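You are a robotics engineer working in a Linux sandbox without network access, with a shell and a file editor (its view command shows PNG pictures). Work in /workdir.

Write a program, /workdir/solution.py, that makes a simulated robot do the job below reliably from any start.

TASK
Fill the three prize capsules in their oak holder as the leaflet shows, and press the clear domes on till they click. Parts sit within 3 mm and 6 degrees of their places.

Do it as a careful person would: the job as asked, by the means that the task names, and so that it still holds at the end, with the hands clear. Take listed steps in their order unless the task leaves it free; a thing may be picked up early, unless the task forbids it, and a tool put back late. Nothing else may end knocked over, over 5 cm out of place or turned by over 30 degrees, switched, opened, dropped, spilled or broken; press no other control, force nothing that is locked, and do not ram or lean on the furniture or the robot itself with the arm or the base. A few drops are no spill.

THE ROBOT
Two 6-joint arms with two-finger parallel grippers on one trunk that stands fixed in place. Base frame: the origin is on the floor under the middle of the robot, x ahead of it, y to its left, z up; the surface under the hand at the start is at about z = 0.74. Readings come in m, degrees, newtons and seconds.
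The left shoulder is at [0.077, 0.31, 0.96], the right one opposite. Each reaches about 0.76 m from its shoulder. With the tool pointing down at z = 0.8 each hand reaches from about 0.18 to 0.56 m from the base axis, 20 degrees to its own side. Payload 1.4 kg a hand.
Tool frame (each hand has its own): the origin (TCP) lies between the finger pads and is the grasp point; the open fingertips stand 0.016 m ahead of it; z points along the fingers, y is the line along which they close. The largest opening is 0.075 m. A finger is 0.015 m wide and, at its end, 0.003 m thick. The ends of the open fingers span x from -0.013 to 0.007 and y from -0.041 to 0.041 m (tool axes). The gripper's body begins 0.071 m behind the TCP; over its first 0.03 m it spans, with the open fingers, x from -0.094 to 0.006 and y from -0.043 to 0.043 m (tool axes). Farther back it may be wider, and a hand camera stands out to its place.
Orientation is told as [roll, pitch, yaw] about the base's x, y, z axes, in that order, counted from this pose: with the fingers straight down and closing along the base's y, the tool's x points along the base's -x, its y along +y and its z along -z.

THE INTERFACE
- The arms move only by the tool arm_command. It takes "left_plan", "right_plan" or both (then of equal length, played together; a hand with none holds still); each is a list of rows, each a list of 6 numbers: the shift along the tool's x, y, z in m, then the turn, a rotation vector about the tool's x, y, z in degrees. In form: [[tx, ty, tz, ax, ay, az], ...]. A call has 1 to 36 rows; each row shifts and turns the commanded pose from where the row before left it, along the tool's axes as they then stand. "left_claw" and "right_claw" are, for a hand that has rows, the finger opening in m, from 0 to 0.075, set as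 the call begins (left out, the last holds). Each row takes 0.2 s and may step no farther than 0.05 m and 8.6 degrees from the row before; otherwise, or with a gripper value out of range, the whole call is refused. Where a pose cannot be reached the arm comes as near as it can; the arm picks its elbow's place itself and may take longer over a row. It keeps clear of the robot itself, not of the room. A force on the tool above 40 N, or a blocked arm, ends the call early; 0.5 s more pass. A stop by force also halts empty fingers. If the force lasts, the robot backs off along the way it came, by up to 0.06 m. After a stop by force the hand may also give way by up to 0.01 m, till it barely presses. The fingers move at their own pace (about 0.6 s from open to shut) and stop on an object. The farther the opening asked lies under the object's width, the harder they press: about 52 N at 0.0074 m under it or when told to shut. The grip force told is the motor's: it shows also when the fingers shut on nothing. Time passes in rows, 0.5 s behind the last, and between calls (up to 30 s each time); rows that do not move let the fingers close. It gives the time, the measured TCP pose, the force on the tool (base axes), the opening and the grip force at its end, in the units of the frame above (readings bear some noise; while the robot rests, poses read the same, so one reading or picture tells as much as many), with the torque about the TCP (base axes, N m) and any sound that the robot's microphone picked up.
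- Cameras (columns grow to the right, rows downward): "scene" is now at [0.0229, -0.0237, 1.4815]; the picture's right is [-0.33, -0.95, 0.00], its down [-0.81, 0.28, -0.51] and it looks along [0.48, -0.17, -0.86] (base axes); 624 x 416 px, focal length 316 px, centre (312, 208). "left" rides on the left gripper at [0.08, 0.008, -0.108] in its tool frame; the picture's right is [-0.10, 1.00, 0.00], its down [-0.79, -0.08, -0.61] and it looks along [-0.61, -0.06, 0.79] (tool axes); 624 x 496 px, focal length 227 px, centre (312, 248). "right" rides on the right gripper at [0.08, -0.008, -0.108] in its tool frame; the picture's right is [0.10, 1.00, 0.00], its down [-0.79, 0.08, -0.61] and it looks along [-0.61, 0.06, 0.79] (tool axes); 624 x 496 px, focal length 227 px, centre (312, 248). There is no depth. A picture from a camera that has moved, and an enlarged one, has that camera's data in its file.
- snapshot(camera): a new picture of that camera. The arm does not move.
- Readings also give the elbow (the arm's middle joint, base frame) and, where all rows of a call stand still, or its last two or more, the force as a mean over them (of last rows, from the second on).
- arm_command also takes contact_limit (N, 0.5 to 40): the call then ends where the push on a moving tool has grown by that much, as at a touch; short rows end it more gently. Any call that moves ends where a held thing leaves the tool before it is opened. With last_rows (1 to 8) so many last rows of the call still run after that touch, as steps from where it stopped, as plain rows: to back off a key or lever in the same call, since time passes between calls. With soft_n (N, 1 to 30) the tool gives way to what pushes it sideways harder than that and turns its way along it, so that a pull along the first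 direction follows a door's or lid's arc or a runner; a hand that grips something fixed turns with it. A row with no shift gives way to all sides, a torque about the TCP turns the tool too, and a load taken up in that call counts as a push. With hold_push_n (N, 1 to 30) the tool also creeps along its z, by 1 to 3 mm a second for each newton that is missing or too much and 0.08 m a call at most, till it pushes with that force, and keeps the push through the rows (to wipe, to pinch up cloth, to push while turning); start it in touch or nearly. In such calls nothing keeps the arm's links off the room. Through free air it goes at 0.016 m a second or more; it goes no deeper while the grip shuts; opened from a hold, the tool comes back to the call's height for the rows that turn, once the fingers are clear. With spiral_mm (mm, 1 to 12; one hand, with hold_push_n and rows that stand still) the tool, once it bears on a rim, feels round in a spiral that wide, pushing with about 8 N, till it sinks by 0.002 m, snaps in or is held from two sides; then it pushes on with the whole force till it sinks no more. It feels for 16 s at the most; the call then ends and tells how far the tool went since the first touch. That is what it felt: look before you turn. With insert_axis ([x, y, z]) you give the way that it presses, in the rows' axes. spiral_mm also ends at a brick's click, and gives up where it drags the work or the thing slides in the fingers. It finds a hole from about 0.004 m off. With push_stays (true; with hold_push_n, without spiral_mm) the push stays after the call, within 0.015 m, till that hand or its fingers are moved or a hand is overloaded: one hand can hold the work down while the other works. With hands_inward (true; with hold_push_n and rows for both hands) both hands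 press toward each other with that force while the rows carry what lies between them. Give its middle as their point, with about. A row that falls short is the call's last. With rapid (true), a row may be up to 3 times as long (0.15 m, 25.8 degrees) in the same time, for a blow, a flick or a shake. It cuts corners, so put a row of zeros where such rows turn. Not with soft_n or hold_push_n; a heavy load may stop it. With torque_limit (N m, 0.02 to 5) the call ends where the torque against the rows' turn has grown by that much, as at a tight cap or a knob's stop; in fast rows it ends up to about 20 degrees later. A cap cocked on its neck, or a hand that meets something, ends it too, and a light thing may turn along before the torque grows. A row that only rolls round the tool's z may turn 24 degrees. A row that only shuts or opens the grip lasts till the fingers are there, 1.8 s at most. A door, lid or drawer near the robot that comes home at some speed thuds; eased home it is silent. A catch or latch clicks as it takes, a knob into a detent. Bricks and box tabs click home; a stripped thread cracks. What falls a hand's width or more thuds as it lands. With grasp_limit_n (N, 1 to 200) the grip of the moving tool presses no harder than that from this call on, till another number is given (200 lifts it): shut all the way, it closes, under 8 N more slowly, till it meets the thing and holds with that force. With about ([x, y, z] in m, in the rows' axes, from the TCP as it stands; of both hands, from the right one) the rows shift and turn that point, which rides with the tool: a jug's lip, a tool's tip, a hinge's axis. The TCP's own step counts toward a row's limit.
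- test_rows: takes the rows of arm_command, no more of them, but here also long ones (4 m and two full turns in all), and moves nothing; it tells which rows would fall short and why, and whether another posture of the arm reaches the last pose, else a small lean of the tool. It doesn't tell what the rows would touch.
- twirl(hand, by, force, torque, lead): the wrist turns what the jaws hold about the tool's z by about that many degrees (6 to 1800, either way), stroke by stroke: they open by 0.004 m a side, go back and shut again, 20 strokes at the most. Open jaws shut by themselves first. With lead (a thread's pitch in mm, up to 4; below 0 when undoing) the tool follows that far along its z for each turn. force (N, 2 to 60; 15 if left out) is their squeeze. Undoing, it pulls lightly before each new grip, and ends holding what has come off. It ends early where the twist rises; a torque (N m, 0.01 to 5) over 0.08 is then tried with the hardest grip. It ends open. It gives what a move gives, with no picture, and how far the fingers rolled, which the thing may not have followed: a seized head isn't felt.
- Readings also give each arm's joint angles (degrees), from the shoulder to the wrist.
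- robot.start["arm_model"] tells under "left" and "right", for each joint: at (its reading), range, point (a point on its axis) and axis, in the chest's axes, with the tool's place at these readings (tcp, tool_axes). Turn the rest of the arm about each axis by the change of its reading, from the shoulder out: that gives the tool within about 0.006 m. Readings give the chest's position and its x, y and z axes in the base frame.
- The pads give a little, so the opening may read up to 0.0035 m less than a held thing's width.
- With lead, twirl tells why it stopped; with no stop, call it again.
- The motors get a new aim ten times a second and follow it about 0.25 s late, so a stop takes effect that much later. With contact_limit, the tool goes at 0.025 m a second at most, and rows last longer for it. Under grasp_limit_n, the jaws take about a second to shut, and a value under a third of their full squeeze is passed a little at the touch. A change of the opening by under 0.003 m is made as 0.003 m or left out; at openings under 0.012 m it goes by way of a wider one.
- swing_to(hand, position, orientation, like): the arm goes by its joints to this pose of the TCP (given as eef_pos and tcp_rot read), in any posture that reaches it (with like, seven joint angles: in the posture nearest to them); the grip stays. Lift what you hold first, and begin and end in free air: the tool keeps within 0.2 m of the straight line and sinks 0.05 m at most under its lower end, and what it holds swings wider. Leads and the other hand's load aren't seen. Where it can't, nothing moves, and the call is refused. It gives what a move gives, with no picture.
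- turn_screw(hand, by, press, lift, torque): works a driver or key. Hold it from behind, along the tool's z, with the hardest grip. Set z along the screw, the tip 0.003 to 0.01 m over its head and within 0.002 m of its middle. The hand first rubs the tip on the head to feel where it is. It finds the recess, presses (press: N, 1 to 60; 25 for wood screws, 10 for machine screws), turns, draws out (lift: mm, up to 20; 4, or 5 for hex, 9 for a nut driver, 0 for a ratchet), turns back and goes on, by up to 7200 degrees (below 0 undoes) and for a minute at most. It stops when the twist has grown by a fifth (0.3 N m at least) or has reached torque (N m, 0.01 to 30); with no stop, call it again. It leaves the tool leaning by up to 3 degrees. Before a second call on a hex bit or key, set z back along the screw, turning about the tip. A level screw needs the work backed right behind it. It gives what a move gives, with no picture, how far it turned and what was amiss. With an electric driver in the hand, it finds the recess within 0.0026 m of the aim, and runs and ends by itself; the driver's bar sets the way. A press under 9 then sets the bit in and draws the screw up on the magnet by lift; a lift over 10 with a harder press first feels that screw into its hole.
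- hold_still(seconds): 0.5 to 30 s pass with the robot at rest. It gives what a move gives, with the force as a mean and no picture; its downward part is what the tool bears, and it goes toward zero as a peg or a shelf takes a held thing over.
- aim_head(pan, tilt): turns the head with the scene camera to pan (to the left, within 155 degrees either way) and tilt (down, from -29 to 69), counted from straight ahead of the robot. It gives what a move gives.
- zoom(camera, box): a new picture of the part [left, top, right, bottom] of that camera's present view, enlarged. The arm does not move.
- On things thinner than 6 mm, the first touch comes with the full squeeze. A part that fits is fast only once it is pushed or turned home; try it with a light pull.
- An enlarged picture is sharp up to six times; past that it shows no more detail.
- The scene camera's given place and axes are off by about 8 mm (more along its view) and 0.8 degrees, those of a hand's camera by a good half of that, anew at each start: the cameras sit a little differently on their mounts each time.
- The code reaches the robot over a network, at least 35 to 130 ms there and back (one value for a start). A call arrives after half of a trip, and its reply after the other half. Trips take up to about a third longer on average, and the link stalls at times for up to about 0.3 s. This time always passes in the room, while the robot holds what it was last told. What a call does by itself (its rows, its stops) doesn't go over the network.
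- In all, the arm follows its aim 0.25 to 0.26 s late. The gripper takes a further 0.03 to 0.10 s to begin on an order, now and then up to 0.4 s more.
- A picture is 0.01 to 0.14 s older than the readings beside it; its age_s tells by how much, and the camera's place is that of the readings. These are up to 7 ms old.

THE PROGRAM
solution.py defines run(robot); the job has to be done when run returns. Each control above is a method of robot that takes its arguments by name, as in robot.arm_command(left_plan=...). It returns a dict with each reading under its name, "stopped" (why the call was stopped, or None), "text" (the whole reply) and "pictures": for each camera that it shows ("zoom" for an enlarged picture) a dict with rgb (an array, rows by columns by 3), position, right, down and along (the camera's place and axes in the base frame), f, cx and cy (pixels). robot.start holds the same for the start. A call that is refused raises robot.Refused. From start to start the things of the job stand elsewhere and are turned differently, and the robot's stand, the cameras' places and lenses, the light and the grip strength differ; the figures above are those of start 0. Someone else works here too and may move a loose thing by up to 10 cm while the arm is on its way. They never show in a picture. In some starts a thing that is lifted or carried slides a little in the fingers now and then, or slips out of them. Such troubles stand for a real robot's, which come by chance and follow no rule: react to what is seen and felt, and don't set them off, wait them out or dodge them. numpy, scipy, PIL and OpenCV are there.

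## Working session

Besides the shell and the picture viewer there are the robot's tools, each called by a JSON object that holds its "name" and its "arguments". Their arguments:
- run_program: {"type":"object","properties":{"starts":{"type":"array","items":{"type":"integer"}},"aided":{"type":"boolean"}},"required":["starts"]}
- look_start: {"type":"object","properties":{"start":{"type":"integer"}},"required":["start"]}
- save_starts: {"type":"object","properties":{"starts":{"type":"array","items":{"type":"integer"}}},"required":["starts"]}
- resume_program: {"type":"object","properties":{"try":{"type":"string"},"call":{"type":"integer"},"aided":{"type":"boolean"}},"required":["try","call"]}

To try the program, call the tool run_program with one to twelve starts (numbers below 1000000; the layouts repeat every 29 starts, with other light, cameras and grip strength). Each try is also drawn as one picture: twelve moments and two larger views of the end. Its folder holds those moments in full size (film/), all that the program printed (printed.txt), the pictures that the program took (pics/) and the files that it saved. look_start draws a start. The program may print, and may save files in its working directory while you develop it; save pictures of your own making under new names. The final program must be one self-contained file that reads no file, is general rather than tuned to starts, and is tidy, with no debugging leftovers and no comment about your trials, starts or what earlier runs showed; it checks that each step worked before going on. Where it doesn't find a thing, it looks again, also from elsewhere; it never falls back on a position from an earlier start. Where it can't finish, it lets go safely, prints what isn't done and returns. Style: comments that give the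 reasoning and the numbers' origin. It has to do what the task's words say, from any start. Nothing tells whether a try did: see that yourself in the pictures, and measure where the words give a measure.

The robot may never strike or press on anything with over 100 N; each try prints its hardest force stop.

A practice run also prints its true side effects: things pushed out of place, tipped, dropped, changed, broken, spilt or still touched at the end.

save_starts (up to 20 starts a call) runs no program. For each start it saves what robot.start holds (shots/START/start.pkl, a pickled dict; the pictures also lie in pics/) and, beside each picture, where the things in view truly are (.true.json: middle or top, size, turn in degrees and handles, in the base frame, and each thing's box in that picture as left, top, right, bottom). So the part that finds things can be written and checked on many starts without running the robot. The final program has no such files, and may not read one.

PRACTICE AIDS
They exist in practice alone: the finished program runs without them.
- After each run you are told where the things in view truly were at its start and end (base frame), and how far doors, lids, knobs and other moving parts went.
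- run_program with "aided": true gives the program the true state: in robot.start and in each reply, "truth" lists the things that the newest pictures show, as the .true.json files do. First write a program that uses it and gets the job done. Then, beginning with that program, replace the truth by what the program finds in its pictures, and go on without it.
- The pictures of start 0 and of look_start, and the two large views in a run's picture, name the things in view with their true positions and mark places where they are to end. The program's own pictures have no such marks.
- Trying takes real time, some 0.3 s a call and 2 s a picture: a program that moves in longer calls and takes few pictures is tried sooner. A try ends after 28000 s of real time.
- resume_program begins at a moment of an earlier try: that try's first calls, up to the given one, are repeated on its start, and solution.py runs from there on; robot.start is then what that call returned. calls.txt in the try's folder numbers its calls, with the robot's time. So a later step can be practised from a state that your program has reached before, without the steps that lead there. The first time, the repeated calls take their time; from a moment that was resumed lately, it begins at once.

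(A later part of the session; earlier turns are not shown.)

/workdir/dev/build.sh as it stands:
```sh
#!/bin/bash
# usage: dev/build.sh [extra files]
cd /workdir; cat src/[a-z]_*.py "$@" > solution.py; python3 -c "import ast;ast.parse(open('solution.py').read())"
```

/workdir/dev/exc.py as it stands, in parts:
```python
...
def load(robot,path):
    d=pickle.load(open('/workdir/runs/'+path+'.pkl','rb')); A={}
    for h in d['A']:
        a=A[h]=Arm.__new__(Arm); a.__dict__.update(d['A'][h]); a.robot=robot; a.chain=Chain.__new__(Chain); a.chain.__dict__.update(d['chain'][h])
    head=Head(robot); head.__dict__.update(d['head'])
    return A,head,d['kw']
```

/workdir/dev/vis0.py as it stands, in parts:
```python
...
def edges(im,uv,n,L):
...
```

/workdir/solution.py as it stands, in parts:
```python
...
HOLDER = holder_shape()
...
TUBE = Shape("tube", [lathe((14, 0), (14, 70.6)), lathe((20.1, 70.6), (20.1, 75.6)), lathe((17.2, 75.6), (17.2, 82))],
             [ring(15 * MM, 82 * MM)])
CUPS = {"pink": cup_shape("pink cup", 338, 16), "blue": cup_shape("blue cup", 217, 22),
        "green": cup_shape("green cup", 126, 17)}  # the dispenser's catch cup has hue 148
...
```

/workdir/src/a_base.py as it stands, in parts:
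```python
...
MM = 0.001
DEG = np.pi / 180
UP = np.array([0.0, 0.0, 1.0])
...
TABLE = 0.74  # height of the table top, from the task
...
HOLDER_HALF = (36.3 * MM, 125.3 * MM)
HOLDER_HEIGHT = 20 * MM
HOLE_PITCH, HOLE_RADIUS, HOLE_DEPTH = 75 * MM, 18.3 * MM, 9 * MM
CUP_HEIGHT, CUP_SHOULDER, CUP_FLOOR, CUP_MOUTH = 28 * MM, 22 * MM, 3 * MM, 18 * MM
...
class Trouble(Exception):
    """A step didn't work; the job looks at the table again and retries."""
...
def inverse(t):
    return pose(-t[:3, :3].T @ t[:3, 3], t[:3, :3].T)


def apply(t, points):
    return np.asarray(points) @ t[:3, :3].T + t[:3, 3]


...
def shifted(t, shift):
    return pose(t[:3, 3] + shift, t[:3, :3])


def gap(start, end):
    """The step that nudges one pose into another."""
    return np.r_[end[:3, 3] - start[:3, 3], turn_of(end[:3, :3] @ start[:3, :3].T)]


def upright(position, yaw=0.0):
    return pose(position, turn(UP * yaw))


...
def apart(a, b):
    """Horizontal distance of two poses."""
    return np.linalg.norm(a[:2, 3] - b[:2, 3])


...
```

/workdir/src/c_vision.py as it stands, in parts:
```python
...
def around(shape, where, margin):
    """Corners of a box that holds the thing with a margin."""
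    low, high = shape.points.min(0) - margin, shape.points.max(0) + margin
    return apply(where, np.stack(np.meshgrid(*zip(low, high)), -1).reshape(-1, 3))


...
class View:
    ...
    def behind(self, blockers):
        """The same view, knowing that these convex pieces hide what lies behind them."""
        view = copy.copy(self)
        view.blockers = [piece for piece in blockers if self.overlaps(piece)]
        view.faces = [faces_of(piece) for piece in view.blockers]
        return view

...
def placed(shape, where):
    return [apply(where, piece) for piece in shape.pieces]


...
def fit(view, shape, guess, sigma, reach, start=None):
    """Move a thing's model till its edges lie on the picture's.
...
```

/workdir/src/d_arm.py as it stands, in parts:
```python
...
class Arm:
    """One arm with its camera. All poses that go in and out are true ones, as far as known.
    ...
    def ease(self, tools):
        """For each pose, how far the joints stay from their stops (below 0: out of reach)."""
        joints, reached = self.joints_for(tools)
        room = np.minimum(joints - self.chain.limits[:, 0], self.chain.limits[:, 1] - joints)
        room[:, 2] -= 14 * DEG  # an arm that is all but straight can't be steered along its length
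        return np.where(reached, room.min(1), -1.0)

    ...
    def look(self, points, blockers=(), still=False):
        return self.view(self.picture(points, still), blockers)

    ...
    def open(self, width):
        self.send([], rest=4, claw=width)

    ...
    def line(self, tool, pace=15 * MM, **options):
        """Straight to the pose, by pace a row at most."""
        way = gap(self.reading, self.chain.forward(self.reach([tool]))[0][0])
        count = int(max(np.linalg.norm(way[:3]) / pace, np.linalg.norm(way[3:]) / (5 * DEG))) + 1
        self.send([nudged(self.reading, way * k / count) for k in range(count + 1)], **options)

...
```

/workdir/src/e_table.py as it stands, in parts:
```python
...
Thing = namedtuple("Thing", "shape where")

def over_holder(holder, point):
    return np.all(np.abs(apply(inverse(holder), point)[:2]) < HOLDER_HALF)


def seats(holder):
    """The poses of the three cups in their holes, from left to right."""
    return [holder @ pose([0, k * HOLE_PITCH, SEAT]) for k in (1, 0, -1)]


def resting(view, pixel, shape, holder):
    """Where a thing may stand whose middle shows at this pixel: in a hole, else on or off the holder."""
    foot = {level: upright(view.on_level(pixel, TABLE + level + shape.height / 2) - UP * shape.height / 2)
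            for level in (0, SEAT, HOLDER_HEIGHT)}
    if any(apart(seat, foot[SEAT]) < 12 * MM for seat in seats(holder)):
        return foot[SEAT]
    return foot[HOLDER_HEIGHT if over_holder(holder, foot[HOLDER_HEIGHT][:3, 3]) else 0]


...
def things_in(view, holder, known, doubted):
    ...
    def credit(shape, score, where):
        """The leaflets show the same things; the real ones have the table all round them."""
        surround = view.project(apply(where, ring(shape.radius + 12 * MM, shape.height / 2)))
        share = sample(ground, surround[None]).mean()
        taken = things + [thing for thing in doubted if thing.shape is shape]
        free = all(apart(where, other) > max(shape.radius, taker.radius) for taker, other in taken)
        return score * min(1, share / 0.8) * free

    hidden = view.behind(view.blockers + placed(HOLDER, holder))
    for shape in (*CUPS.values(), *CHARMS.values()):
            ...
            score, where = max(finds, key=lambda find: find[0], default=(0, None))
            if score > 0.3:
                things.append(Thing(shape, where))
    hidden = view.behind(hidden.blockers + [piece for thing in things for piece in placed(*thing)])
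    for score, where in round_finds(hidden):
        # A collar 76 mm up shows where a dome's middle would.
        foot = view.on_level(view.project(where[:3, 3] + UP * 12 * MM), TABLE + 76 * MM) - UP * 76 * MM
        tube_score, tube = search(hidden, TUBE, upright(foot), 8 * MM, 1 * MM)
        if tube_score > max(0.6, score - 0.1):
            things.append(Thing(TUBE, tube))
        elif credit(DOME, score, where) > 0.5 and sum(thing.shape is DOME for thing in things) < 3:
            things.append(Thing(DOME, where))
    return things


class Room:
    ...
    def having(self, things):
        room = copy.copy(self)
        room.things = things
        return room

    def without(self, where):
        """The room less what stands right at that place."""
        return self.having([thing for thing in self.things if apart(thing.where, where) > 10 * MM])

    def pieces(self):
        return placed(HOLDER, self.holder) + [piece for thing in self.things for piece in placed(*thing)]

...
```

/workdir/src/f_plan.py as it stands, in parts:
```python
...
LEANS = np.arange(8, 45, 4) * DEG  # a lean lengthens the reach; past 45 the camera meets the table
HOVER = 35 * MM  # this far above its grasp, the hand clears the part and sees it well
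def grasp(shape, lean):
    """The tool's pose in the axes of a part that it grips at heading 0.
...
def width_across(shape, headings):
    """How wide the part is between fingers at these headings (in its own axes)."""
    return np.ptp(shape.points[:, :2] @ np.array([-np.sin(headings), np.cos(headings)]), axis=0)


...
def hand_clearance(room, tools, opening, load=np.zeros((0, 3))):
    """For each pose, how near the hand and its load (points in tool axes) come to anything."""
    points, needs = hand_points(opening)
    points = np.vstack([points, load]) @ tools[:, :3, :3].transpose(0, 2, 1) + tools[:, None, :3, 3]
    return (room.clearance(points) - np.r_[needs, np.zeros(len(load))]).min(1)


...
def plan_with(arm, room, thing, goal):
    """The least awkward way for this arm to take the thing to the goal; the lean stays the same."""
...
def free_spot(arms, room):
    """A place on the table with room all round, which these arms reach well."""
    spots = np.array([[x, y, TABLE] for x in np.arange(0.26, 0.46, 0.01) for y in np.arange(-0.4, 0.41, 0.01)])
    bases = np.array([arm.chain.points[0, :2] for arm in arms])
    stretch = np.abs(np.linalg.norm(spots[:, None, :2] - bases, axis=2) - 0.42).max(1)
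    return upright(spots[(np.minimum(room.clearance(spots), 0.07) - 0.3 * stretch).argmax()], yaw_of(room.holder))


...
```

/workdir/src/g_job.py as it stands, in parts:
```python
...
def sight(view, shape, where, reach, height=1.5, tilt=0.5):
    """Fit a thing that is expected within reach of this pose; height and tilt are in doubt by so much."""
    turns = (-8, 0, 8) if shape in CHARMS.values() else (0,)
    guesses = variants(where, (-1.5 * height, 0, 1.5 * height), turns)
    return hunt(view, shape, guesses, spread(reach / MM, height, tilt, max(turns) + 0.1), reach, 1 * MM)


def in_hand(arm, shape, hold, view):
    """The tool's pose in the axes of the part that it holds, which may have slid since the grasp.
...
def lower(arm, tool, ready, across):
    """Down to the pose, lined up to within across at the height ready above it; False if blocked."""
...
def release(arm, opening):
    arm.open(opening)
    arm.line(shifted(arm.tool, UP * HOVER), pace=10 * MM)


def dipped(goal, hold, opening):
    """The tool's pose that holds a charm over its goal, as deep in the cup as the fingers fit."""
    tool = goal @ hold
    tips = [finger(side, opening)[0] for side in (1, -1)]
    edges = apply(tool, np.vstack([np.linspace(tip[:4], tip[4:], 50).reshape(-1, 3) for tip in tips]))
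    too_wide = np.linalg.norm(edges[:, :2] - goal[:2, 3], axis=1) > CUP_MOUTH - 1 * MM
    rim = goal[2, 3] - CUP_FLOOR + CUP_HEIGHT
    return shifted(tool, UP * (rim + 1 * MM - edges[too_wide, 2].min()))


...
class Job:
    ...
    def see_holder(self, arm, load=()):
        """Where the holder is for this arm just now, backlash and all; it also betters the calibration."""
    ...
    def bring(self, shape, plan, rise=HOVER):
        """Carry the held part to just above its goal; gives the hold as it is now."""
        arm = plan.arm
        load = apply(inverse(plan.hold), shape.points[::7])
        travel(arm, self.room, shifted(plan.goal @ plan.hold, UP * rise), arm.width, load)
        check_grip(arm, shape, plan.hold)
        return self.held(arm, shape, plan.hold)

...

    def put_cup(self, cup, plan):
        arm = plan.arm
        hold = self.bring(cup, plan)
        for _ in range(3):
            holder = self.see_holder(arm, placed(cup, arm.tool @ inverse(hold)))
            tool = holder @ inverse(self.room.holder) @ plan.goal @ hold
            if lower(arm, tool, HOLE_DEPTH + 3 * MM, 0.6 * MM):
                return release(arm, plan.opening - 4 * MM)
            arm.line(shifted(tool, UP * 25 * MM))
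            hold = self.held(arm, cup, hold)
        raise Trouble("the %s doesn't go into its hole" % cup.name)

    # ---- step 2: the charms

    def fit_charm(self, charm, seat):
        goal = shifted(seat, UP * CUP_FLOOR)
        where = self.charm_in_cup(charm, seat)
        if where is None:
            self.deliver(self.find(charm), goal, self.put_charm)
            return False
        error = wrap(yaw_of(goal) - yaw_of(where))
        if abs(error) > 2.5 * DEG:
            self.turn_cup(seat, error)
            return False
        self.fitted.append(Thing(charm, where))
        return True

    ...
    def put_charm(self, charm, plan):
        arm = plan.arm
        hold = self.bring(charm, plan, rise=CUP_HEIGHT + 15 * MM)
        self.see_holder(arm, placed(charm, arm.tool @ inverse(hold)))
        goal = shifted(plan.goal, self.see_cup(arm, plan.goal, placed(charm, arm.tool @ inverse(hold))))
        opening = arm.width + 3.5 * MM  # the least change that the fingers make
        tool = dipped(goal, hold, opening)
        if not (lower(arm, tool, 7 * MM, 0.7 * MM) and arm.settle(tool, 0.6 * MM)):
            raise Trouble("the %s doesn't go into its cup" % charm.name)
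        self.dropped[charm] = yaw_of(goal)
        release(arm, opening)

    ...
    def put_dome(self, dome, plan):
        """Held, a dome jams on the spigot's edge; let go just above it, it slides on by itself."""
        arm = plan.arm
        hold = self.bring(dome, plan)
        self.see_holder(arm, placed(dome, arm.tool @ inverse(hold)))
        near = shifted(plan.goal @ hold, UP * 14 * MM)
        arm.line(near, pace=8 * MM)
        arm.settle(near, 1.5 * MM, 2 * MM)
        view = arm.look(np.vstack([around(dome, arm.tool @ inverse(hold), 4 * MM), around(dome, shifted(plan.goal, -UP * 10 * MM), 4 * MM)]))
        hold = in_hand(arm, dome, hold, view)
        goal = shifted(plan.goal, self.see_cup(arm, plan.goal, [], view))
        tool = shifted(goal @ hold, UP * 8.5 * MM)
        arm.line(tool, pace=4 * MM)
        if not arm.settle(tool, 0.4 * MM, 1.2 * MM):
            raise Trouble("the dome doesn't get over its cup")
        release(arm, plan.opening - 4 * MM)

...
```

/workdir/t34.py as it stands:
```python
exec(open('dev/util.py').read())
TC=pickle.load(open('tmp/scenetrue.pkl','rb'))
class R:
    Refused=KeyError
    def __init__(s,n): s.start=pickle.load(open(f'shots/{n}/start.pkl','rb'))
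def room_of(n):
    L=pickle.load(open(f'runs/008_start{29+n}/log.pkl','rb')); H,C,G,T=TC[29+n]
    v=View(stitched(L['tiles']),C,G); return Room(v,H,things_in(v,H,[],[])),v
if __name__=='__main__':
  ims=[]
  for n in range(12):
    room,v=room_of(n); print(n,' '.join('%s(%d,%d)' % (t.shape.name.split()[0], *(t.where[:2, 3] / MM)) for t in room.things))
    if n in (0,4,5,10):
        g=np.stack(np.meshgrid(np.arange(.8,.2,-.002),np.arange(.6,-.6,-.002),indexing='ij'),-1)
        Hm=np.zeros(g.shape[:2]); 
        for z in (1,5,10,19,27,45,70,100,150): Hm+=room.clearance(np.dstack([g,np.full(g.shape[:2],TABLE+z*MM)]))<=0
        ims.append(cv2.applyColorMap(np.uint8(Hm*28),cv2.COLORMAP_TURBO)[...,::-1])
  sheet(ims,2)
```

View /workdir/tmp/m.png

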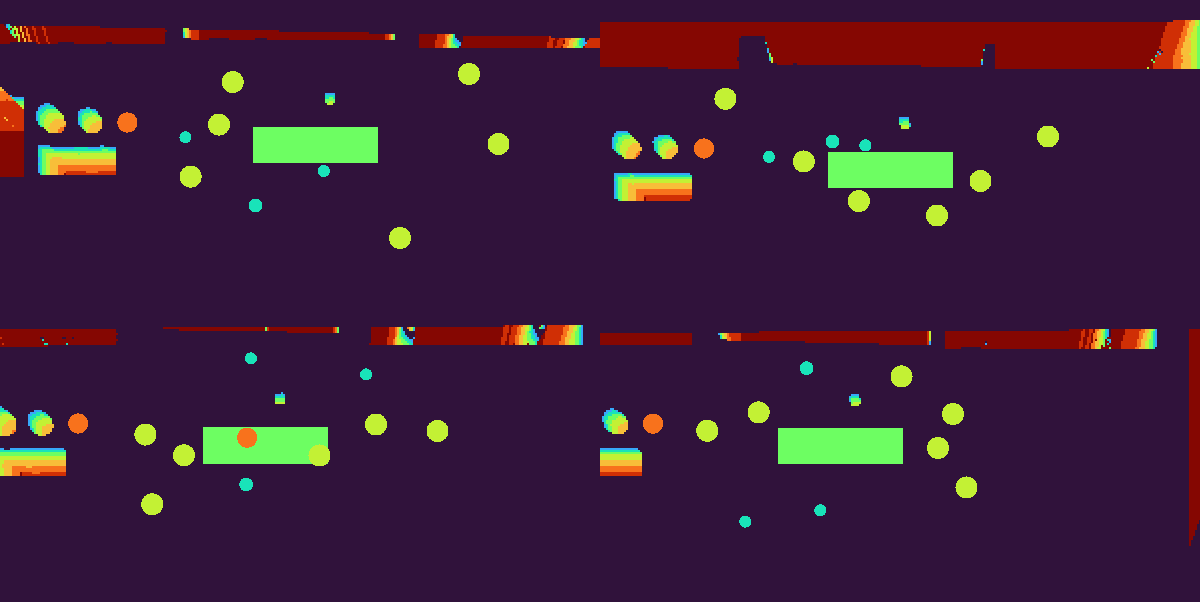

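```bash
cd /workdir && python3 - <<'E'
p='src/e_table.py'; s=open(p).read()
s=s.replace('''def over_holder(holder, point):
    return np.all(np.abs(apply(inverse(holder), point)[:2]) < HOLDER_HALF)
''','''def over_holder(holder, where, margin=0):
    return np.linalg.norm(np.maximum(np.abs((inverse(holder) @ where)[:2, 3]) - HOLDER_HALF, 0)) <= margin
''').replace("over_holder(holder, foot[HOLDER_HEIGHT][:3, 3])","over_holder(holder, foot[HOLDER_HEIGHT])")
s=s.replace('''        free = all(apart(where, other) > max(shape.radius, taker.radius) for taker, other in taken)
        return score * min(1, share / 0.8) * free
''','''        free = all(apart(where, other) > max(shape.radius, taker.radius) for taker, other in taken)
        sunk = where[2, 3] < TABLE + MM and over_holder(holder, where, shape.radius / 2)
        return score * min(1, share / 0.8) * (free and not sunk)
''')
s=s.replace('''        if tube_score > max(0.6, score - 0.1):
''','''        if tube_score > max(0.6, score - 0.1) and not over_holder(holder, tube, 3 * TUBE.radius):
''')
open(p,'w').write(s)
E
cat > t35.py <<'E'
__name__='x'
exec(open('t34.py').read())
room,v=room_of(0); rob=R(0); arms=[Arm(rob,s) for s in('left','right')]
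H=room.holder; S=seats(H)
full=room.having([t for t in room.things if t.shape not in CUPS.values()]+[Thing(CUPS['pink'],s) for s in S])
star=[t for t in room.things if t.shape.name=='star'][0]; star=Thing(star.shape,upright([.4603,-.048,TABLE],-29*DEG)); print(H[:3,3])
for rm in (room,full):
  for arm in arms:
    heads=np.arange(-101,100,18)*DEG
    tools=np.array([upright(star.where[:3,3],h)@grasp(star.shape,l) for l in LEANS for h in heads])
    c=hand_clearance(rm.without(star.where),tools,.0357).reshape(len(LEANS),-1)/MM
    e=arm.ease(tools).reshape(c.shape)/DEG
    print(arm.side,heads/DEG); print(np.c_[c.round(0),e.round(0)].astype(int)) if rm is full else None
    print(plan_with(arm,rm,star,shifted(S[0],UP*.003)).cost, plan_with(arm,rm,star,free_spot(arms,rm)).cost)
ways=np.arange(0,360,2)*DEG; w=width_across(star.shape,ways); print(ways[(w<=np.roll(w,1))&(w<np.roll(w,-1))]/DEG,w.min(),w.max())
E
python3 t35.py
```

```text
[ 0.51 -0.03  0.74]
left [-101.  -83.  -65.  -47.  -29.  -11.    7.   25.   43.   61.   79.   97.]
56.71769075482586 1.5509863190861655
right [-101.  -83.  -65.  -47.  -29.  -11.    7.   25.   43.   61.   79.   97.]
56.64100039900179 1.2167088791588698
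left [-101.  -83.  -65.  -47.  -29.  -11.    7.   25.   43.   61.   79.   97.]
[[ -7  -7  -6  -4  -3  -1  -1  -1  -3  -6  -7  -7  -2 -57 -57 -57 -57 -57 -57   2  10  14  -1 -19]
 [ -7  -7  -7  -4  -2   1   1   1  -4  -6  -7  -7  19  21  23  24  24  23  21  18  13   6 -57 -57]
 [ -7  -7  -7  -5  -1   2   2   1  -4  -6  -7  -7  27  33  36  38  37  35  31  25  15 -57 -57 -57]
 [ -7  -7  -7  -5  -1   3   3   0  -4  -6  -7  -7  34  41  46  48  48  45  39  31  17 -57 -57 -57]
 [ -7  -7  -7  -5  -1   4   4   0  -4  -7  -7  -7  39  49  54  57  56  53  46  35  17 -57 -57 -57]
 [ -7  -7  -7  -5  -1   5   6   0  -4  -7  -7  -7  44  55  61  64  63  59  52  38  17 -57 -57 -57]
 [ -7  -7  -7  -5  -1   5   6   0  -4  -7  -7  -7  48  60  66  67  67  65  57  41  16 -57 -57 -57]
 [ -6  -7  -7  -5  -1   5   6   0  -4  -7  -7  -6  51  62  68  68  69  67  60  44  15 -57 -57 -57]
 [ -7  -7  -7  -5  -1   5   6   0  -4  -7  -7  -7  51  59  67  63  64  66  56  47  12 -57 -57 -57]
 [ -7  -7  -7  -5  -1   5   6   0  -4  -6  -7  -7  47  56  62  58  59  64  53  46   6 -57 -57 -57]]
56.71769075482586 1.5509863190861655
right [-101.  -83.  -65.  -47.  -29.  -11.    7.   25.   43.   61.   79.   97.]
[[  -7   -7   -6   -4   -3   -1   -1   -1   -3   -6   -7   -7 -110    5   23   36   38   40   41   41   41   40   39 -179]
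 [  -7   -7   -7   -4   -2    1    1    1   -4   -6   -7   -7 -109    3   21   38   42   45   48   49   49   47   45 -178]
 [  -7   -7   -7   -5   -1    2    2    1   -4   -6   -7   -7 -107    1   20   38   45   51   55   57   56   54   50 -177]
 [  -7   -7   -7   -5   -1    3    3    0   -4   -6   -7   -7 -105   -1   18   37   49   56   62   64   64   61   55 -176]
 [  -7   -7   -7   -5   -1    4    4    0   -4   -7   -7   -7 -104   -3   16   36   52   62   68   66   66   67   60 -175]
 [  -7   -7   -7   -5   -1    5    6    0   -4   -7   -7   -7 -102   -5   14   34   55   67   63   60   61   64   65 -174]
 [  -7   -7   -7   -5   -1    5    6    0   -4   -7   -7   -7  -57   -7   12   33   54   64   58   55   55   59   63 -174]
 [  -6   -7   -7   -5   -1    5    6    0   -4   -7   -7   -6  -57  -10    9   31   53   60   53   50   50   54   60 -173]
 [  -7   -7   -7   -5   -1    5    6    0   -4   -7   -7   -7  -57  -57    7   29   51   57   49   45   46   50   56 -172]
 [  -7   -7   -7   -5   -1    5    6    0   -4   -6   -7   -7  -57  -57    4   27   47   53   45   41   41   46   53 -171]]
56.64100039900179 1.2167088791588698
[ 18.  54.  90. 126. 162. 198. 234. 270. 306. 342.] 0.021708203932499368 0.02282535639108369
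```

```bash
cd /workdir && python3 - <<'E'
p='src/g_job.py'; s=open(p).read()
s=s.replace('''    """The tool's pose that holds a charm over its goal, as deep in the cup as the fingers fit."""''','''    """The tool's pose that holds a charm as far below its goal in the cup's mouth as the fingers fit."""''')
s=s.replace('''    rim = goal[2, 3] - CUP_FLOOR + CUP_HEIGHT
    return shifted(tool, UP * (rim + 1 * MM - edges[too_wide, 2].min()))''','''    return shifted(tool, UP * (goal[2, 3] + 1 * MM - edges[too_wide, 2].min()))''')
s=s.replace('''        goal = shifted(seat, UP * CUP_FLOOR)
        where = self.charm_in_cup''','''        goal = shifted(seat, UP * CUP_HEIGHT)
        where = self.charm_in_cup''').replace("rise=CUP_HEIGHT + 15 * MM","rise=20 * MM")
a=s.index('    def put_cup(self'); b=s.index('    # ---- step 2')
s=s[:a]+'''    def put_cup(self, cup, plan):
        arm, holder = plan.arm, self.room.holder
        hold = self.bring(cup, plan)
        for _ in range(3):
            view = self.look_at_both(arm, cup, hold, plan.goal)
            hold = in_hand(arm, cup, hold, view)
            found = sight(view.behind(view.blockers + self.room.pieces()[1:] + placed(cup, arm.tool @ inverse(hold))),
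                          HOLDER, holder, 4 * MM)
            if found.support < 0.5:
                raise Trouble("the %s's hole doesn't show" % cup.name)
            tool = shifted(plan.goal, gap(plan.goal, found.where @ inverse(holder) @ plan.goal)[:3]) @ hold
            if lower(arm, tool, HOLE_DEPTH + 3 * MM, 0.6 * MM):
                return release(arm, plan.opening - 4 * MM)
            arm.line(shifted(tool, UP * HOVER))
        raise Trouble("the %s doesn't go into its hole" % cup.name)

    def look_at_both(self, arm, shape, hold, goal):
        """One picture of the held part and its goal, so that the arm's errors drop out between them."""
        return arm.look(np.vstack([around(shape, where, 4 * MM) for where in (arm.tool @ inverse(hold), shifted(goal, -UP * 6 * MM))]))

'''+s[b:]
s=s.replace('''        view = arm.look(np.vstack([around(dome, arm.tool @ inverse(hold), 4 * MM), around(dome, shifted(plan.goal, -UP * 10 * MM), 4 * MM)]))''','''        view = self.look_at_both(arm, dome, hold, plan.goal)''')
s=s.replace('''        hold = self.bring(cup, plan)
        for _ in range(3):''','''        hold = self.bring(cup, plan, HOLE_DEPTH + 30 * MM)
        self.see_holder(arm, placed(cup, arm.tool @ inverse(hold)))
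        for _ in range(3):''').replace("arm.line(shifted(tool, UP * HOVER))\n        raise","arm.line(shifted(tool, UP * (HOLE_DEPTH + 30 * MM)))\n        raise")
open(p,'w').write(s)
E
cat > t36.py <<'E'
__name__='x'
exec(open('t34.py').read())
import os
base={}
def truth_room(n):
    T={}
    for f in glob.glob(f'shots/{n}/pics/*.true.json'):
        for t in json.load(open(f)) if isinstance(json.load(open(f)),list) else json.load(open(f))['things']: T[(t['name'],tuple(t['centre']))]=t
    return list(T.values())
print(truth_room(12)[:2], [len(truth_room(n)) for n in range(29)], sorted({t['name'] for n in range(29) for t in truth_room(n)}))
E
python3 t36.py; dev/build.sh dev/log.py
```

```text
[{'name': 'capsule cup', 'centre': [0.362, 0.244, 0.754], 'size': [0.044, 0.044, 0.028], 'yaw': 158.0, 'tilt': 0, 'foot_top_z': [0.74, 0.768], 'box': [293, 181, 323, 212]}, {'name': 'puffy star charm', 'centre': [0.604, 0.201, 0.746], 'size': [0.023, 0.022, 0.012], 'yaw': 33.0, 'tilt': 0, 'foot_top_z': [0.74, 0.752], 'box': [295, 302, 307, 311]}] [16, 16, 16, 16, 16, 15, 12, 16, 16, 16, 10, 16, 16, 15, 16, 14, 16, 16, 14, 12, 15, 14, 16, 14, 16, 16, 16, 16, 16] ['bead rest', 'capsule cup', 'capsule dome', 'catch cup', 'dispenser lid', 'dispenser tube', 'gumball bead', 'puffy butterfly charm', 'puffy flower charm', 'puffy heart charm', 'puffy star charm']
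```

{"name": "run_program", "arguments": {"starts": [0], "aided": true}}

```text
start 0: the program ran to its end; ended at 963 s after 529 calls; force stops 1, the hardest at 40 N; side effects: none; picture: runs/019_start0/film.png
truly, at the start (base frame, m): capsule cup middle [0.637, 0.135, 0.754], turned -1.0 degrees; puffy star charm middle [0.46, -0.048, 0.746], turned -119.0 degrees; capsule cup middle [0.448, 0.219, 0.754], turned 127.0 degrees; puffy heart charm middle [0.39, 0.09, 0.746], turned 45.0 degrees; capsule cup middle [0.554, 0.163, 0.754], turned -105.0 degrees; puffy flower charm middle [0.524, 0.231, 0.746], turned -58.0 degrees; capsule dome middle [0.516, -0.4, 0.754], turned -139.0 degrees; capsule dome middle [0.659, -0.34, 0.754], turned -102.0 degrees; capsule dome middle [0.326, -0.2, 0.754], turned -52.0 degrees; gumball bead middle [0.475, 0.445, 0.764], turned -90.0 degrees; gumball bead middle [0.475, 0.495, 0.764], turned -90.0 degrees; gumball bead middle [0.475, 0.395, 0.764], turned -90.0 degrees; bead rest middle [0.475, 0.445, 0.747], turned -90.0 degrees; dispenser tube middle [0.555, 0.345, 0.781], turned -90.0 degrees; dispenser lid middle [0.555, 0.42, 0.746], turned -90.0 degrees; catch cup middle [0.555, 0.495, 0.749], turned -90.0 degrees
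truly, at the end (base frame, m): capsule cup middle [0.509, 0.045, 0.765], turned -10.0 degrees; puffy star charm middle [0.508, 0.045, 0.76], turned -91.0 degrees; capsule cup middle [0.51, -0.03, 0.765], turned 16.0 degrees; puffy heart charm middle [0.508, -0.028, 0.76], turned -89.0 degrees; capsule cup middle [0.51, -0.105, 0.765], turned -136.0 degrees; puffy flower charm middle [0.509, -0.102, 0.76], turned -91.0 degrees; capsule dome middle [0.51, -0.03, 0.787], turned -94.0 degrees; capsule dome middle [0.51, -0.105, 0.787], turned -78.0 degrees; capsule dome middle [0.509, 0.045, 0.787], turned -19.0 degrees; gumball bead middle [0.475, 0.495, 0.764], turned -90.0 degrees; gumball bead middle [0.475, 0.445, 0.764], turned -90.0 degrees; bead rest middle [0.475, 0.445, 0.747], turned -90.0 degrees; gumball bead middle [0.475, 0.395, 0.764], turned -90.0 degrees; catch cup middle [0.555, 0.495, 0.749], turned -90.0 degrees; dispenser lid middle [0.555, 0.42, 0.746], turned -90.0 degrees; dispenser tube middle [0.555, 0.345, 0.781], turned -90.0 degrees
e(736,-177)
   [85] fit_dome/reach_for/sight dome sup 0.78 vis 1.00 off [-1.9 -0.2  2.5  0.1  0.4  0. ] at [510.6 -34.9 775.5] yaw 0.1
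   settle -> True n 1 miss [-1.  -0.5 -0.9 -0.1  0.2 -0.1] F [0.5, -0.7, 0.7]
   settle -> True n 2 miss [ 0.4 -0.7  0.8  0.1 -0.   0. ] F [-1.1, -0.8, 0.3]
   close -> width 43.3
   !! call 472 arm_command None ['heard: snap']
   press -> n 6 clicks 1
achieve == fit_dome   (call 475, t 857, cpu 90)
   [86] g/in_place/sight dome sup 0.43 vis 1.00 off [-9.7  4.3 -0.   0.   0.  -0. ] at [ 502.9 -105.5  773. ] yaw 0.1
   in_place -> False TRUTH [0.51, -0.03, 0.787] yaw -4 tilt 0 cup TRUTH [0.51, -0.105, 0.765] yaw -46 tilt 0
   survey -> tube(558,341) dome(659,-341)
carry dome at [ 660. -341.  740.] put_dome right cost 1.4 lean 32 goal [ 512.6 -109.8] yaw 27  (call 480, t 866, cpu 92)
   [87] carry/reach_for/sight dome sup 0.79 vis 1.00 off [ 0.8 -4.2  2.2 -0.2  0.1 -0. ] at [ 660.8 -345.2  742.2] yaw -0.0
   settle -> True n 1 miss [-0.5 -0.6  0.5 -0.3  0.2  0.1] F [-0.8, -0.5, -0.1]
   settle -> True n 4 miss [-0.3  0.5 -0.5  0.   0.  -0.2] F [-0.9, -0.2, -0.1]
   close -> width 43.0
   [88] bring/held/in_hand dome sup 0.77 vis 0.89 off [ 1.1  0.1 -1.1 -0.2 -0.7  0. ] at [ 1.1  0.1 -1.1] yaw 3.9
   [89] carry/put_dome/see_holder holder sup 0.86 vis 0.63 off [-3.4  0.3  3.1 -0.   1.6  0.2] at [509.  -34.4 743.1] yaw 0.3
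   settle -> True n 1 miss [ 0.6  0.2  0.2 -0.   0.2 -0. ] F [0.6, 0.6, 0.4]
   [90] carry/put_dome/in_hand dome sup 0.75 vis 0.89 off [-1.3 -0.2  0.6 -0.1  0.2 -0. ] at [-1.3 -0.2  0.6] yaw 3.9
   [91] put_dome/see_cup/sight blue cup sup 0.92 vis 1.00 off [ 0.7 -0.2 -0.5  0.1  0.2 -0. ] at [ 513.3 -110.   750.5] yaw -0.0
   settle -> True n 3 miss [-0.1 -0.3  1.3 -0.1  0.  -0.1] F [0.1, 0.4, -0.4]
   [92] g/in_place/sight dome sup 0.66 vis 1.00 off [-0.2 -0.3  0.3 -0.   0.3 -0. ] at [ 512.4 -110.1  773.3] yaw 0.1
   in_place -> True TRUTH [0.51, -0.105, 0.788] yaw 13 tilt 0 cup TRUTH [0.51, -0.105, 0.765] yaw -46 tilt 0
   survey -> tube(558,341) dome(740,216)
   [93] fit_dome/reach_for/sight dome sup 0.78 vis 1.00 off [-1.2 -0.3  2.3  0.   0.3  0. ] at [ 511.4 -110.1  775.3] yaw 0.1
   settle -> True n 1 miss [-0.5 -0.9  1.9 -0.1  0.   0. ] F [0.0, 0.9, 0.0]
   settle -> True n 1 miss [ 1.  -0.1  0.8  0.1 -0.2 -0. ] F [0.2, -0.3, -0.4]
   close -> width 42.6
   !! call 524 arm_command None ['heard: snap']
   press -> n 6 clicks 2
Done: three capsules are filled and clicked shut.
END calls 529 t 962.6 cpu 98
```

```bash
cd /workdir && cat > dev/p.sh <<'E'
#!/bin/bash
# compact log: p.sh run [from-pattern] 
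sed -n "/${2:-fit_cup}/,/${3:-ZZZZ}/p" /workdir/runs/$1/printed.txt | grep -v "settle -> True\|survey ->\|close -> \|g/in_place/sight" | sed -E 's/\] [a-z_<>]+\/([a-z_<>]+\/[a-z_]+)/] \1/; s/ +/ /g; s/\(call ([0-9]+), t [0-9]+, cpu [0-9]+\)/#\1/' | cut -c1-150
E
chmod +x dev/p.sh; dev/p.sh 019_start0 fit_cup '\[85\]'
```

```text
achieve == fit_cup pink cup #51
 in_place -> False TRUTH [0.554, 0.163, 0.754] yaw -15 tilt 0 cup TRUTH [0.554, 0.163, 0.754] yaw -15 tilt 0
carry pink cup at [638.6 130.9 740. ] put_cup left cost 1.4 lean 28 goal [512.3 40.2] yaw -14 #54
 [14] reach_for/sight pink cup sup 0.88 vis 1.00 off [ 1.3 0.9 -0.5 0.6 0.6 -0. ] at [640. 131.8 739.5] yaw 0.0
 [15] held/in_hand pink cup sup 0.90 vis 0.90 off [0.6 0.1 5.5 0.5 0.1 0. ] at [0.6 0.1 5.5] yaw 16.3
 [16] put_cup/see_holder holder sup 0.81 vis 0.96 off [-0.4 -0.5 0.3 -0. 0. -0.1] at [512.1 -35.3 740.3] yaw -0.0
 [17] put_cup/in_hand pink cup sup 0.85 vis 0.90 off [-0.7 0.1 0.8 0. -0.7 -0. ] at [-0.7 0.1 0.8] yaw 16.4
 [18] put_cup/sight holder sup 0.77 vis 0.57 off [-0.2 -0.6 0.1 0.1 0.1 -0. ] at [512.2 -35.3 740.1] yaw 0.1
 !! call 78 arm_command stopped in row 4 (left hand): the force on the tool passed its limit at 40 N (the readings are from after the stop); the comma
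 [19] held/in_hand pink cup sup 0.92 vis 0.90 off [0.6 0.1 5.5 0.5 0.1 0. ] at [0.6 0.1 5.5] yaw 16.3
Trying again: the left arm was stopped: stopped in row 4 (left hand): the force on the tool passed its limit at 40 N (the readings are from after the 
 in_place -> False TRUTH [0.554, 0.163, 0.754] yaw -15 tilt 0 cup TRUTH [0.554, 0.163, 0.754] yaw -15 tilt 0
carry pink cup at [318.7 -28.5 740. ] put_cup left cost 0.7 lean 20 goal [512.3 40.2] yaw 22 #93
 [21] reach_for/sight pink cup sup 0.90 vis 1.00 off [-0.5 -2.2 -0.5 0.5 0.5 0. ] at [318.2 -30.6 739.5] yaw 0.0
 [22] held/in_hand pink cup sup 0.91 vis 0.90 off [ 1.2 0. 1.8 -0.1 -0.1 0. ] at [1.2 0. 1.8] yaw 51.8
 [23] put_cup/see_holder holder sup 0.88 vis 0.95 off [ 0.8 2. -0.3 -0. 0. 0.2] at [513.3 -32.7 739.7] yaw 0.3
 [24] put_cup/in_hand pink cup sup 0.88 vis 0.90 off [ 0. 0. -0.1 0.1 0. 0. ] at [ 0. 0. -0.1] yaw 51.8
 [25] put_cup/sight holder sup 0.79 vis 0.56 off [ 0.9 1.3 -0.6 -0.1 -0.1 0.1] at [513.3 -33.5 739.4] yaw 0.2
 in_place -> True TRUTH [0.51, 0.045, 0.765] yaw 74 tilt 0 cup TRUTH [0.51, 0.045, 0.765] yaw 74 tilt 0
achieve == fit_cup green cup #116
 in_place -> False TRUTH [0.51, 0.045, 0.765] yaw 74 tilt 0 cup TRUTH [0.51, 0.045, 0.765] yaw 74 tilt 0
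carry green cup at [449.3 214.6 740. ] put_cup left cost 0.8 lean 20 goal [512.4 -34.8] yaw -24 #119
 [28] reach_for/sight green cup sup 0.88 vis 1.00 off [-2. 0.2 0. 0.4 0.3 -0. ] at [447.3 214.8 740. ] yaw 0.0
 [29] held/in_hand green cup sup 0.91 vis 0.91 off [ 1.2 0.1 1.1 0.3 0.1 -0. ] at [1.2 0.1 1.1] yaw 12.4
 [30] put_cup/see_holder holder sup 0.94 vis 0.65 off [-0.2 -1.2 0.1 -0.2 0.1 -0.1] at [512.2 -35.9 740.1] yaw -0.0
 [31] put_cup/in_hand green cup sup 0.91 vis 0.91 off [ 0. -0. -0.1 -0.1 0.1 0. ] at [ 0. -0. -0.1] yaw 12.4
 [32] put_cup/sight holder sup 0.73 vis 0.33 off [ 0.5 -1.5 -0.8 -0.4 -0.3 -0.1] at [512.9 -36.3 739.2] yaw 0.0
 in_place -> True TRUTH [0.51, -0.031, 0.765] yaw 192 tilt 0 cup TRUTH [0.51, -0.031, 0.765] yaw 192 tilt 0
achieve == fit_cup blue cup #150
 in_place -> False TRUTH [0.51, -0.031, 0.765] yaw 192 tilt 0 cup TRUTH [0.51, -0.031, 0.765] yaw 192 tilt 0
carry blue cup at [555.7 158.1 740. ] put_cup left cost 1.9 lean 32 goal [ 512.6 -109.8] yaw -26 #153
 [35] reach_for/sight blue cup sup 0.92 vis 1.00 off [-0.9 0.4 -0.6 0.6 0.6 0. ] at [554.8 158.6 739.4] yaw 0.0
 [36] held/in_hand blue cup sup 0.95 vis 0.91 off [1.2 0.3 1.8 0.9 0.5 0. ] at [1.2 0.3 1.8] yaw 16.0
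 [37] put_cup/see_holder holder sup 0.92 vis 0.29 off [-0.9 -0.1 1.5 0.2 1.1 0. ] at [511.6 -34.8 741.5] yaw 0.1
 [38] put_cup/in_hand blue cup sup 0.96 vis 0.91 off [ 0.2 0. -0.1 0. -0. -0. ] at [ 0.2 0. -0.1] yaw 16.0
 [39] put_cup/sight holder sup 0.88 vis 0.17 off [-0.8 0.3 1.7 0.1 1.4 -0. ] at [511.6 -34.4 741.7] yaw 0.1
 in_place -> True TRUTH [0.51, -0.105, 0.765] yaw -41 tilt 0 cup TRUTH [0.51, -0.105, 0.765] yaw -41 tilt 0
achieve == fit_charm star #187
 [41] g/charm_in_cup star sup 0.62 vis 0.60 off [ 3.4 4.1 -0. 0. 0.1 24.9] at [515.7 44.4 754. ] yaw 24.9
 charm_in_cup -> none
 [42] g/close_up star sup 0.86 vis 1.00 off [ -1.6 0.7 0. -0. 0. -28.9] at [461.3 -51.7 740. ] yaw 43.1
 loop [-3. -3. -1. -6. 31.]
 close_up -> yaw -28.9 TRUTH [0.46, -0.048, 0.746] yaw -29 tilt 0
carry star at [461.3 -51.7 740. ] put_charm left cost 1.4 lean 24 goal [512.3 40.2] yaw -8 #191
 [43] reach_for/sight star sup 0.90 vis 1.00 off [-0.6 -0.4 0.3 -0.2 -0.1 -0.1] at [460.7 -52.1 740.4] yaw -29.0
 loop [19. -3. -3. -4. -6.]
 [44] held/in_hand star sup 0.92 vis 0.69 off [ 3.2 0.7 -1.8 -0.8 -0.8 6.9] at [ 3.2 0.7 -1.8] yaw -19.1
 [45] put_charm/see_holder holder sup 0.92 vis 0.59 off [-2. 0.9 2.9 0.1 1.3 0.4] at [510.5 -33.8 742.9] yaw 0.5
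 [46] see_cup/sight pink cup sup 0.93 vis 0.98 off [ 0.8 2.6 0.2 -0. 0.2 -0. ] at [513.1 42.8 751.2] yaw -0.0
 [47] g/charm_in_cup star sup 0.87 vis 0.49 off [-2.7 0.5 -0. -0.1 -0. 1.2] at [509.6 40.8 754. ] yaw -6.7
 charm_in_cup -> off [-2.7 0.5] yaw -6.8 TRUTH [0.508, 0.045, 0.76] yaw -7 tilt 0 cup TRUTH [0.51, 0.045, 0.765] yaw 74 tilt 0
turn_cup 6.8 #220
 [48] reach_for/sight pink cup sup 0.92 vis 1.00 off [-1.4 -0.3 -0.6 0.4 0.2 -0. ] at [510.9 39.9 750.4] yaw 0.1
 [49] g/charm_in_cup star sup 0.97 vis 0.44 off [-3.2 0.2 0. -0. -0. -0.5] at [509.1 40.5 754. ] yaw -0.4
 charm_in_cup -> off [-3.2 0.2] yaw -0.5 TRUTH [0.508, 0.045, 0.76] yaw -1 tilt 0 cup TRUTH [0.509, 0.045, 0.765] yaw 80 tilt 0
achieve == fit_charm heart #240
 [50] g/charm_in_cup heart sup 0.83 vis 0.48 off [ 2.1 -0.6 -0. 0. 0.1 142.8] at [514.6 -35.3 754. ] yaw 142.8
 charm_in_cup -> none
 [51] g/close_up heart sup 0.92 vis 1.00 off [ 0.4 0.4 -0. 0. 0. -169.8] at [392.4 85.7 740. ] yaw 136.2
 loop [17.]
 close_up -> yaw 136.2 TRUTH [0.39, 0.09, 0.746] yaw 135 tilt 0
carry heart at [392.4 85.7 740. ] put_charm left cost 2.5 lean 24 goal [512.4 -34.8] yaw 63 #244
 [52] reach_for/sight heart sup 0.74 vis 1.00 off [-0.3 -1.4 -1.3 0.2 0.1 -2.3] at [392.1 84.3 738.7] yaw 133.9
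 loop [0.]
 [53] held/in_hand heart sup 0.80 vis 0.77 off [-1.7 -3. 1.2 0.2 1.8 8.7] at [-1.7 -3. 1.2] yaw 140.6
 [54] put_charm/see_holder holder sup 1.00 vis 0.42 off [ 0.8 -0.4 -0.8 -0.3 -0. 0.1] at [513.3 -35.2 739.2] yaw 0.2
 [55] see_cup/sight green cup sup 0.92 vis 1.00 off [ 1. -0.2 -0.4 0.3 0.2 0. ] at [513.4 -35. 750.6] yaw 0.0
 [56] g/charm_in_cup heart sup 0.91 vis 0.53 off [-1. -3.4 -0. 0. -0.1 20.3] at [511.4 -38.1 754. ] yaw 83.8
 charm_in_cup -> off [-1. -3.4] yaw 83.7 TRUTH [0.509, -0.033, 0.76] yaw 85 tilt 0 cup TRUTH [0.511, -0.031, 0.765] yaw 190 tilt 0
turn_cup -83.7 #273
 [57] reach_for/sight green cup sup 0.84 vis 1.00 off [-0.8 2. 0.3 -0. 0.2 -0. ] at [511.7 -32.8 751.3] yaw 0.1
 [58] g/charm_in_cup heart sup 0.89 vis 0.58 off [-1.8 1.4 0. -0. 0. 1.1] at [510.7 -33.4 754. ] yaw 9.8
 charm_in_cup -> off [-1.8 1.4] yaw 9.7 TRUTH [0.508, -0.029, 0.76] yaw 11 tilt 0 cup TRUTH [0.51, -0.029, 0.765] yaw 116 tilt 0
turn_cup -9.7 #298
 [59] reach_for/sight green cup sup 0.85 vis 1.00 off [-0.7 3.1 0.1 0.2 0.4 0. ] at [511.7 -31.7 751.1] yaw 0.1
 [60] g/charm_in_cup heart sup 0.92 vis 0.63 off [-1. 0.4 0. -0.1 0. -0.6] at [511.4 -34.4 754. ] yaw -0.5
 charm_in_cup -> off [-1. 0.4] yaw -0.6 TRUTH [0.508, -0.03, 0.76] yaw 0 tilt 0 cup TRUTH [0.51, -0.031, 0.765] yaw 106 tilt 0
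achieve == fit_charm flower #319
 [61] g/charm_in_cup flower sup 0.68 vis 0.36 off [-5.3 6.6 -0. -0. 0. -0.8] at [ 507.2 -103.2 754. ] yaw -0.8
 charm_in_cup -> none
 [62] g/close_up flower sup 0.91 vis 1.00 off [-3.3 -0.5 0. -0. 0.1 31.4] at [526.6 225.7 740. ] yaw 103.4
 loop [-5. -3. -1. -6. -0.]
 close_up -> yaw 31.4 TRUTH [0.524, 0.231, 0.746] yaw 32 tilt 0
carry flower at [526.6 225.7 740. ] put_charm left cost 1.5 lean 32 goal [ 512.6 -109.8] yaw 4 #323
 [63] reach_for/sight flower sup 0.76 vis 1.00 off [-1.5 0.4 0.5 -0.2 0.3 -1.3] at [525.1 226.1 740.5] yaw 30.2
 loop [ 0. -6. -0. -6. 0.]
 [64] held/in_hand flower sup 0.89 vis 0.71 off [1.2 0.6 0.4 0.2 1.6 9.4] at [1.2 0.6 0.4] yaw 37.5
 [65] put_charm/see_holder holder sup 0.94 vis 0.29 off [-1.2 1.3 2.1 -0. 1.1 0. ] at [511.2 -33.5 742.1] yaw 0.1
 [66] see_cup/sight blue cup sup 0.91 vis 1.00 off [ 0.6 -1. -0.1 0.4 0.1 0. ] at [ 513.2 -110.8 750.9] yaw 0.0
 [67] g/charm_in_cup flower sup 0.96 vis 0.46 off [-2. 0.5 0. -0. -0. -0.2] at [ 510.6 -109.2 754. ] yaw 3.7
 charm_in_cup -> off [-2. 0.5] yaw 3.5 TRUTH [0.508, -0.104, 0.76] yaw 4 tilt 0 cup TRUTH [0.509, -0.106, 0.765] yaw -42 tilt 0
turn_cup -3.5 #355
 [68] reach_for/sight blue cup sup 0.89 vis 1.00 off [-1.9 0.9 -0.2 -0.1 0.7 0. ] at [ 510.7 -108.9 750.8] yaw 0.1
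 [69] g/charm_in_cup flower sup 0.96 vis 0.47 off [-1.8 0.9 0. -0. -0. -0.2] at [ 510.8 -108.9 754. ] yaw -0.1
 charm_in_cup -> off [-1.8 0.9] yaw -0.2 TRUTH [0.508, -0.103, 0.76] yaw 0 tilt 0 cup TRUTH [0.51, -0.105, 0.765] yaw -46 tilt 0
achieve == fit_dome #372
 in_place -> False TRUTH [0.326, -0.2, 0.754] yaw 38 tilt 0 cup TRUTH [0.509, 0.045, 0.765] yaw 80 tilt 0
carry dome at [ 328. -205. 740.] put_dome left cost 0.3 lean 24 goal [512.3 40.2] yaw 32 #375
 [71] reach_for/sight dome sup 0.75 vis 1.00 off [ 0.6 -2.3 0. 0.1 0.2 0. ] at [ 328.6 -207.3 740. ] yaw 0.0
 [72] held/in_hand dome sup 0.77 vis 0.85 off [-0.1 0.1 2.6 -0.4 -0.4 0. ] at [-0.1 0.1 2.6] yaw 62.0
 [73] put_dome/see_holder holder sup 0.91 vis 0.65 off [-0.9 1.6 1.9 0.1 1.2 0.3] at [511.6 -33.1 741.9] yaw 0.4
 [74] put_dome/in_hand dome sup 0.82 vis 0.85 off [ 0.3 -0. -0.2 0.1 0. 0. ] at [ 0.3 -0. -0.2] yaw 62.0
 [75] see_cup/sight pink cup sup 0.96 vis 1.00 off [-0.4 1.2 -0.6 0.2 -0.2 -0. ] at [511.9 41.5 750.4] yaw -0.0
 in_place -> True TRUTH [0.509, 0.045, 0.788] yaw 69 tilt 0 cup TRUTH [0.509, 0.045, 0.765] yaw 80 tilt 0
 [77] reach_for/sight dome sup 0.71 vis 1.00 off [-2.6 0.4 1.6 0.1 0.2 0. ] at [509.7 40.6 774.6] yaw 0.1
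 !! call 416 arm_command None ['heard: snap']
 press -> n 6 clicks 1
achieve == fit_dome #419
 in_place -> False TRUTH [0.509, 0.045, 0.787] yaw 71 tilt 0 cup TRUTH [0.51, -0.031, 0.765] yaw 106 tilt 0
carry dome at [ 518. -402. 740.] put_dome right cost 0.2 lean 20 goal [512.4 -34.8] yaw 43 #424
 [79] reach_for/sight dome sup 0.85 vis 1.00 off [-0.3 -3.1 1.6 -0.1 0.2 0. ] at [ 517.7 -405.1 741.6] yaw 0.0
 [80] held/in_hand dome sup 0.78 vis 0.87 off [ 1.3 -0.1 -0. -0.5 -0.2 -0. ] at [ 1.3 -0.1 -0. ] yaw 12.6
 [81] put_dome/see_holder holder sup 0.84 vis 0.56 off [-0.3 1.8 -0.1 0.4 -0.2 0.3] at [512.2 -33. 739.9] yaw 0.4
 [82] put_dome/in_hand dome sup 0.85 vis 0.87 off [-0.1 0. -0. 0.1 0. -0. ] at [-0.1 0. -0. ] yaw 12.6
 [83] see_cup/sight green cup sup 0.92 vis 1.00 off [-0.5 0.6 0.4 0.1 0.3 0. ] at [511.9 -34.2 751.4] yaw 0.0
 in_place -> True TRUTH [0.51, -0.03, 0.788] yaw -4 tilt 0 cup TRUTH [0.51, -0.03, 0.765] yaw 106 tilt 0
 [85] reach_for/sight dome sup 0.78 vis 1.00 off [-1.9 -0.2 2.5 0.1 0.4 0. ] at [510.6 -34.9 775.5] yaw 0.1
```

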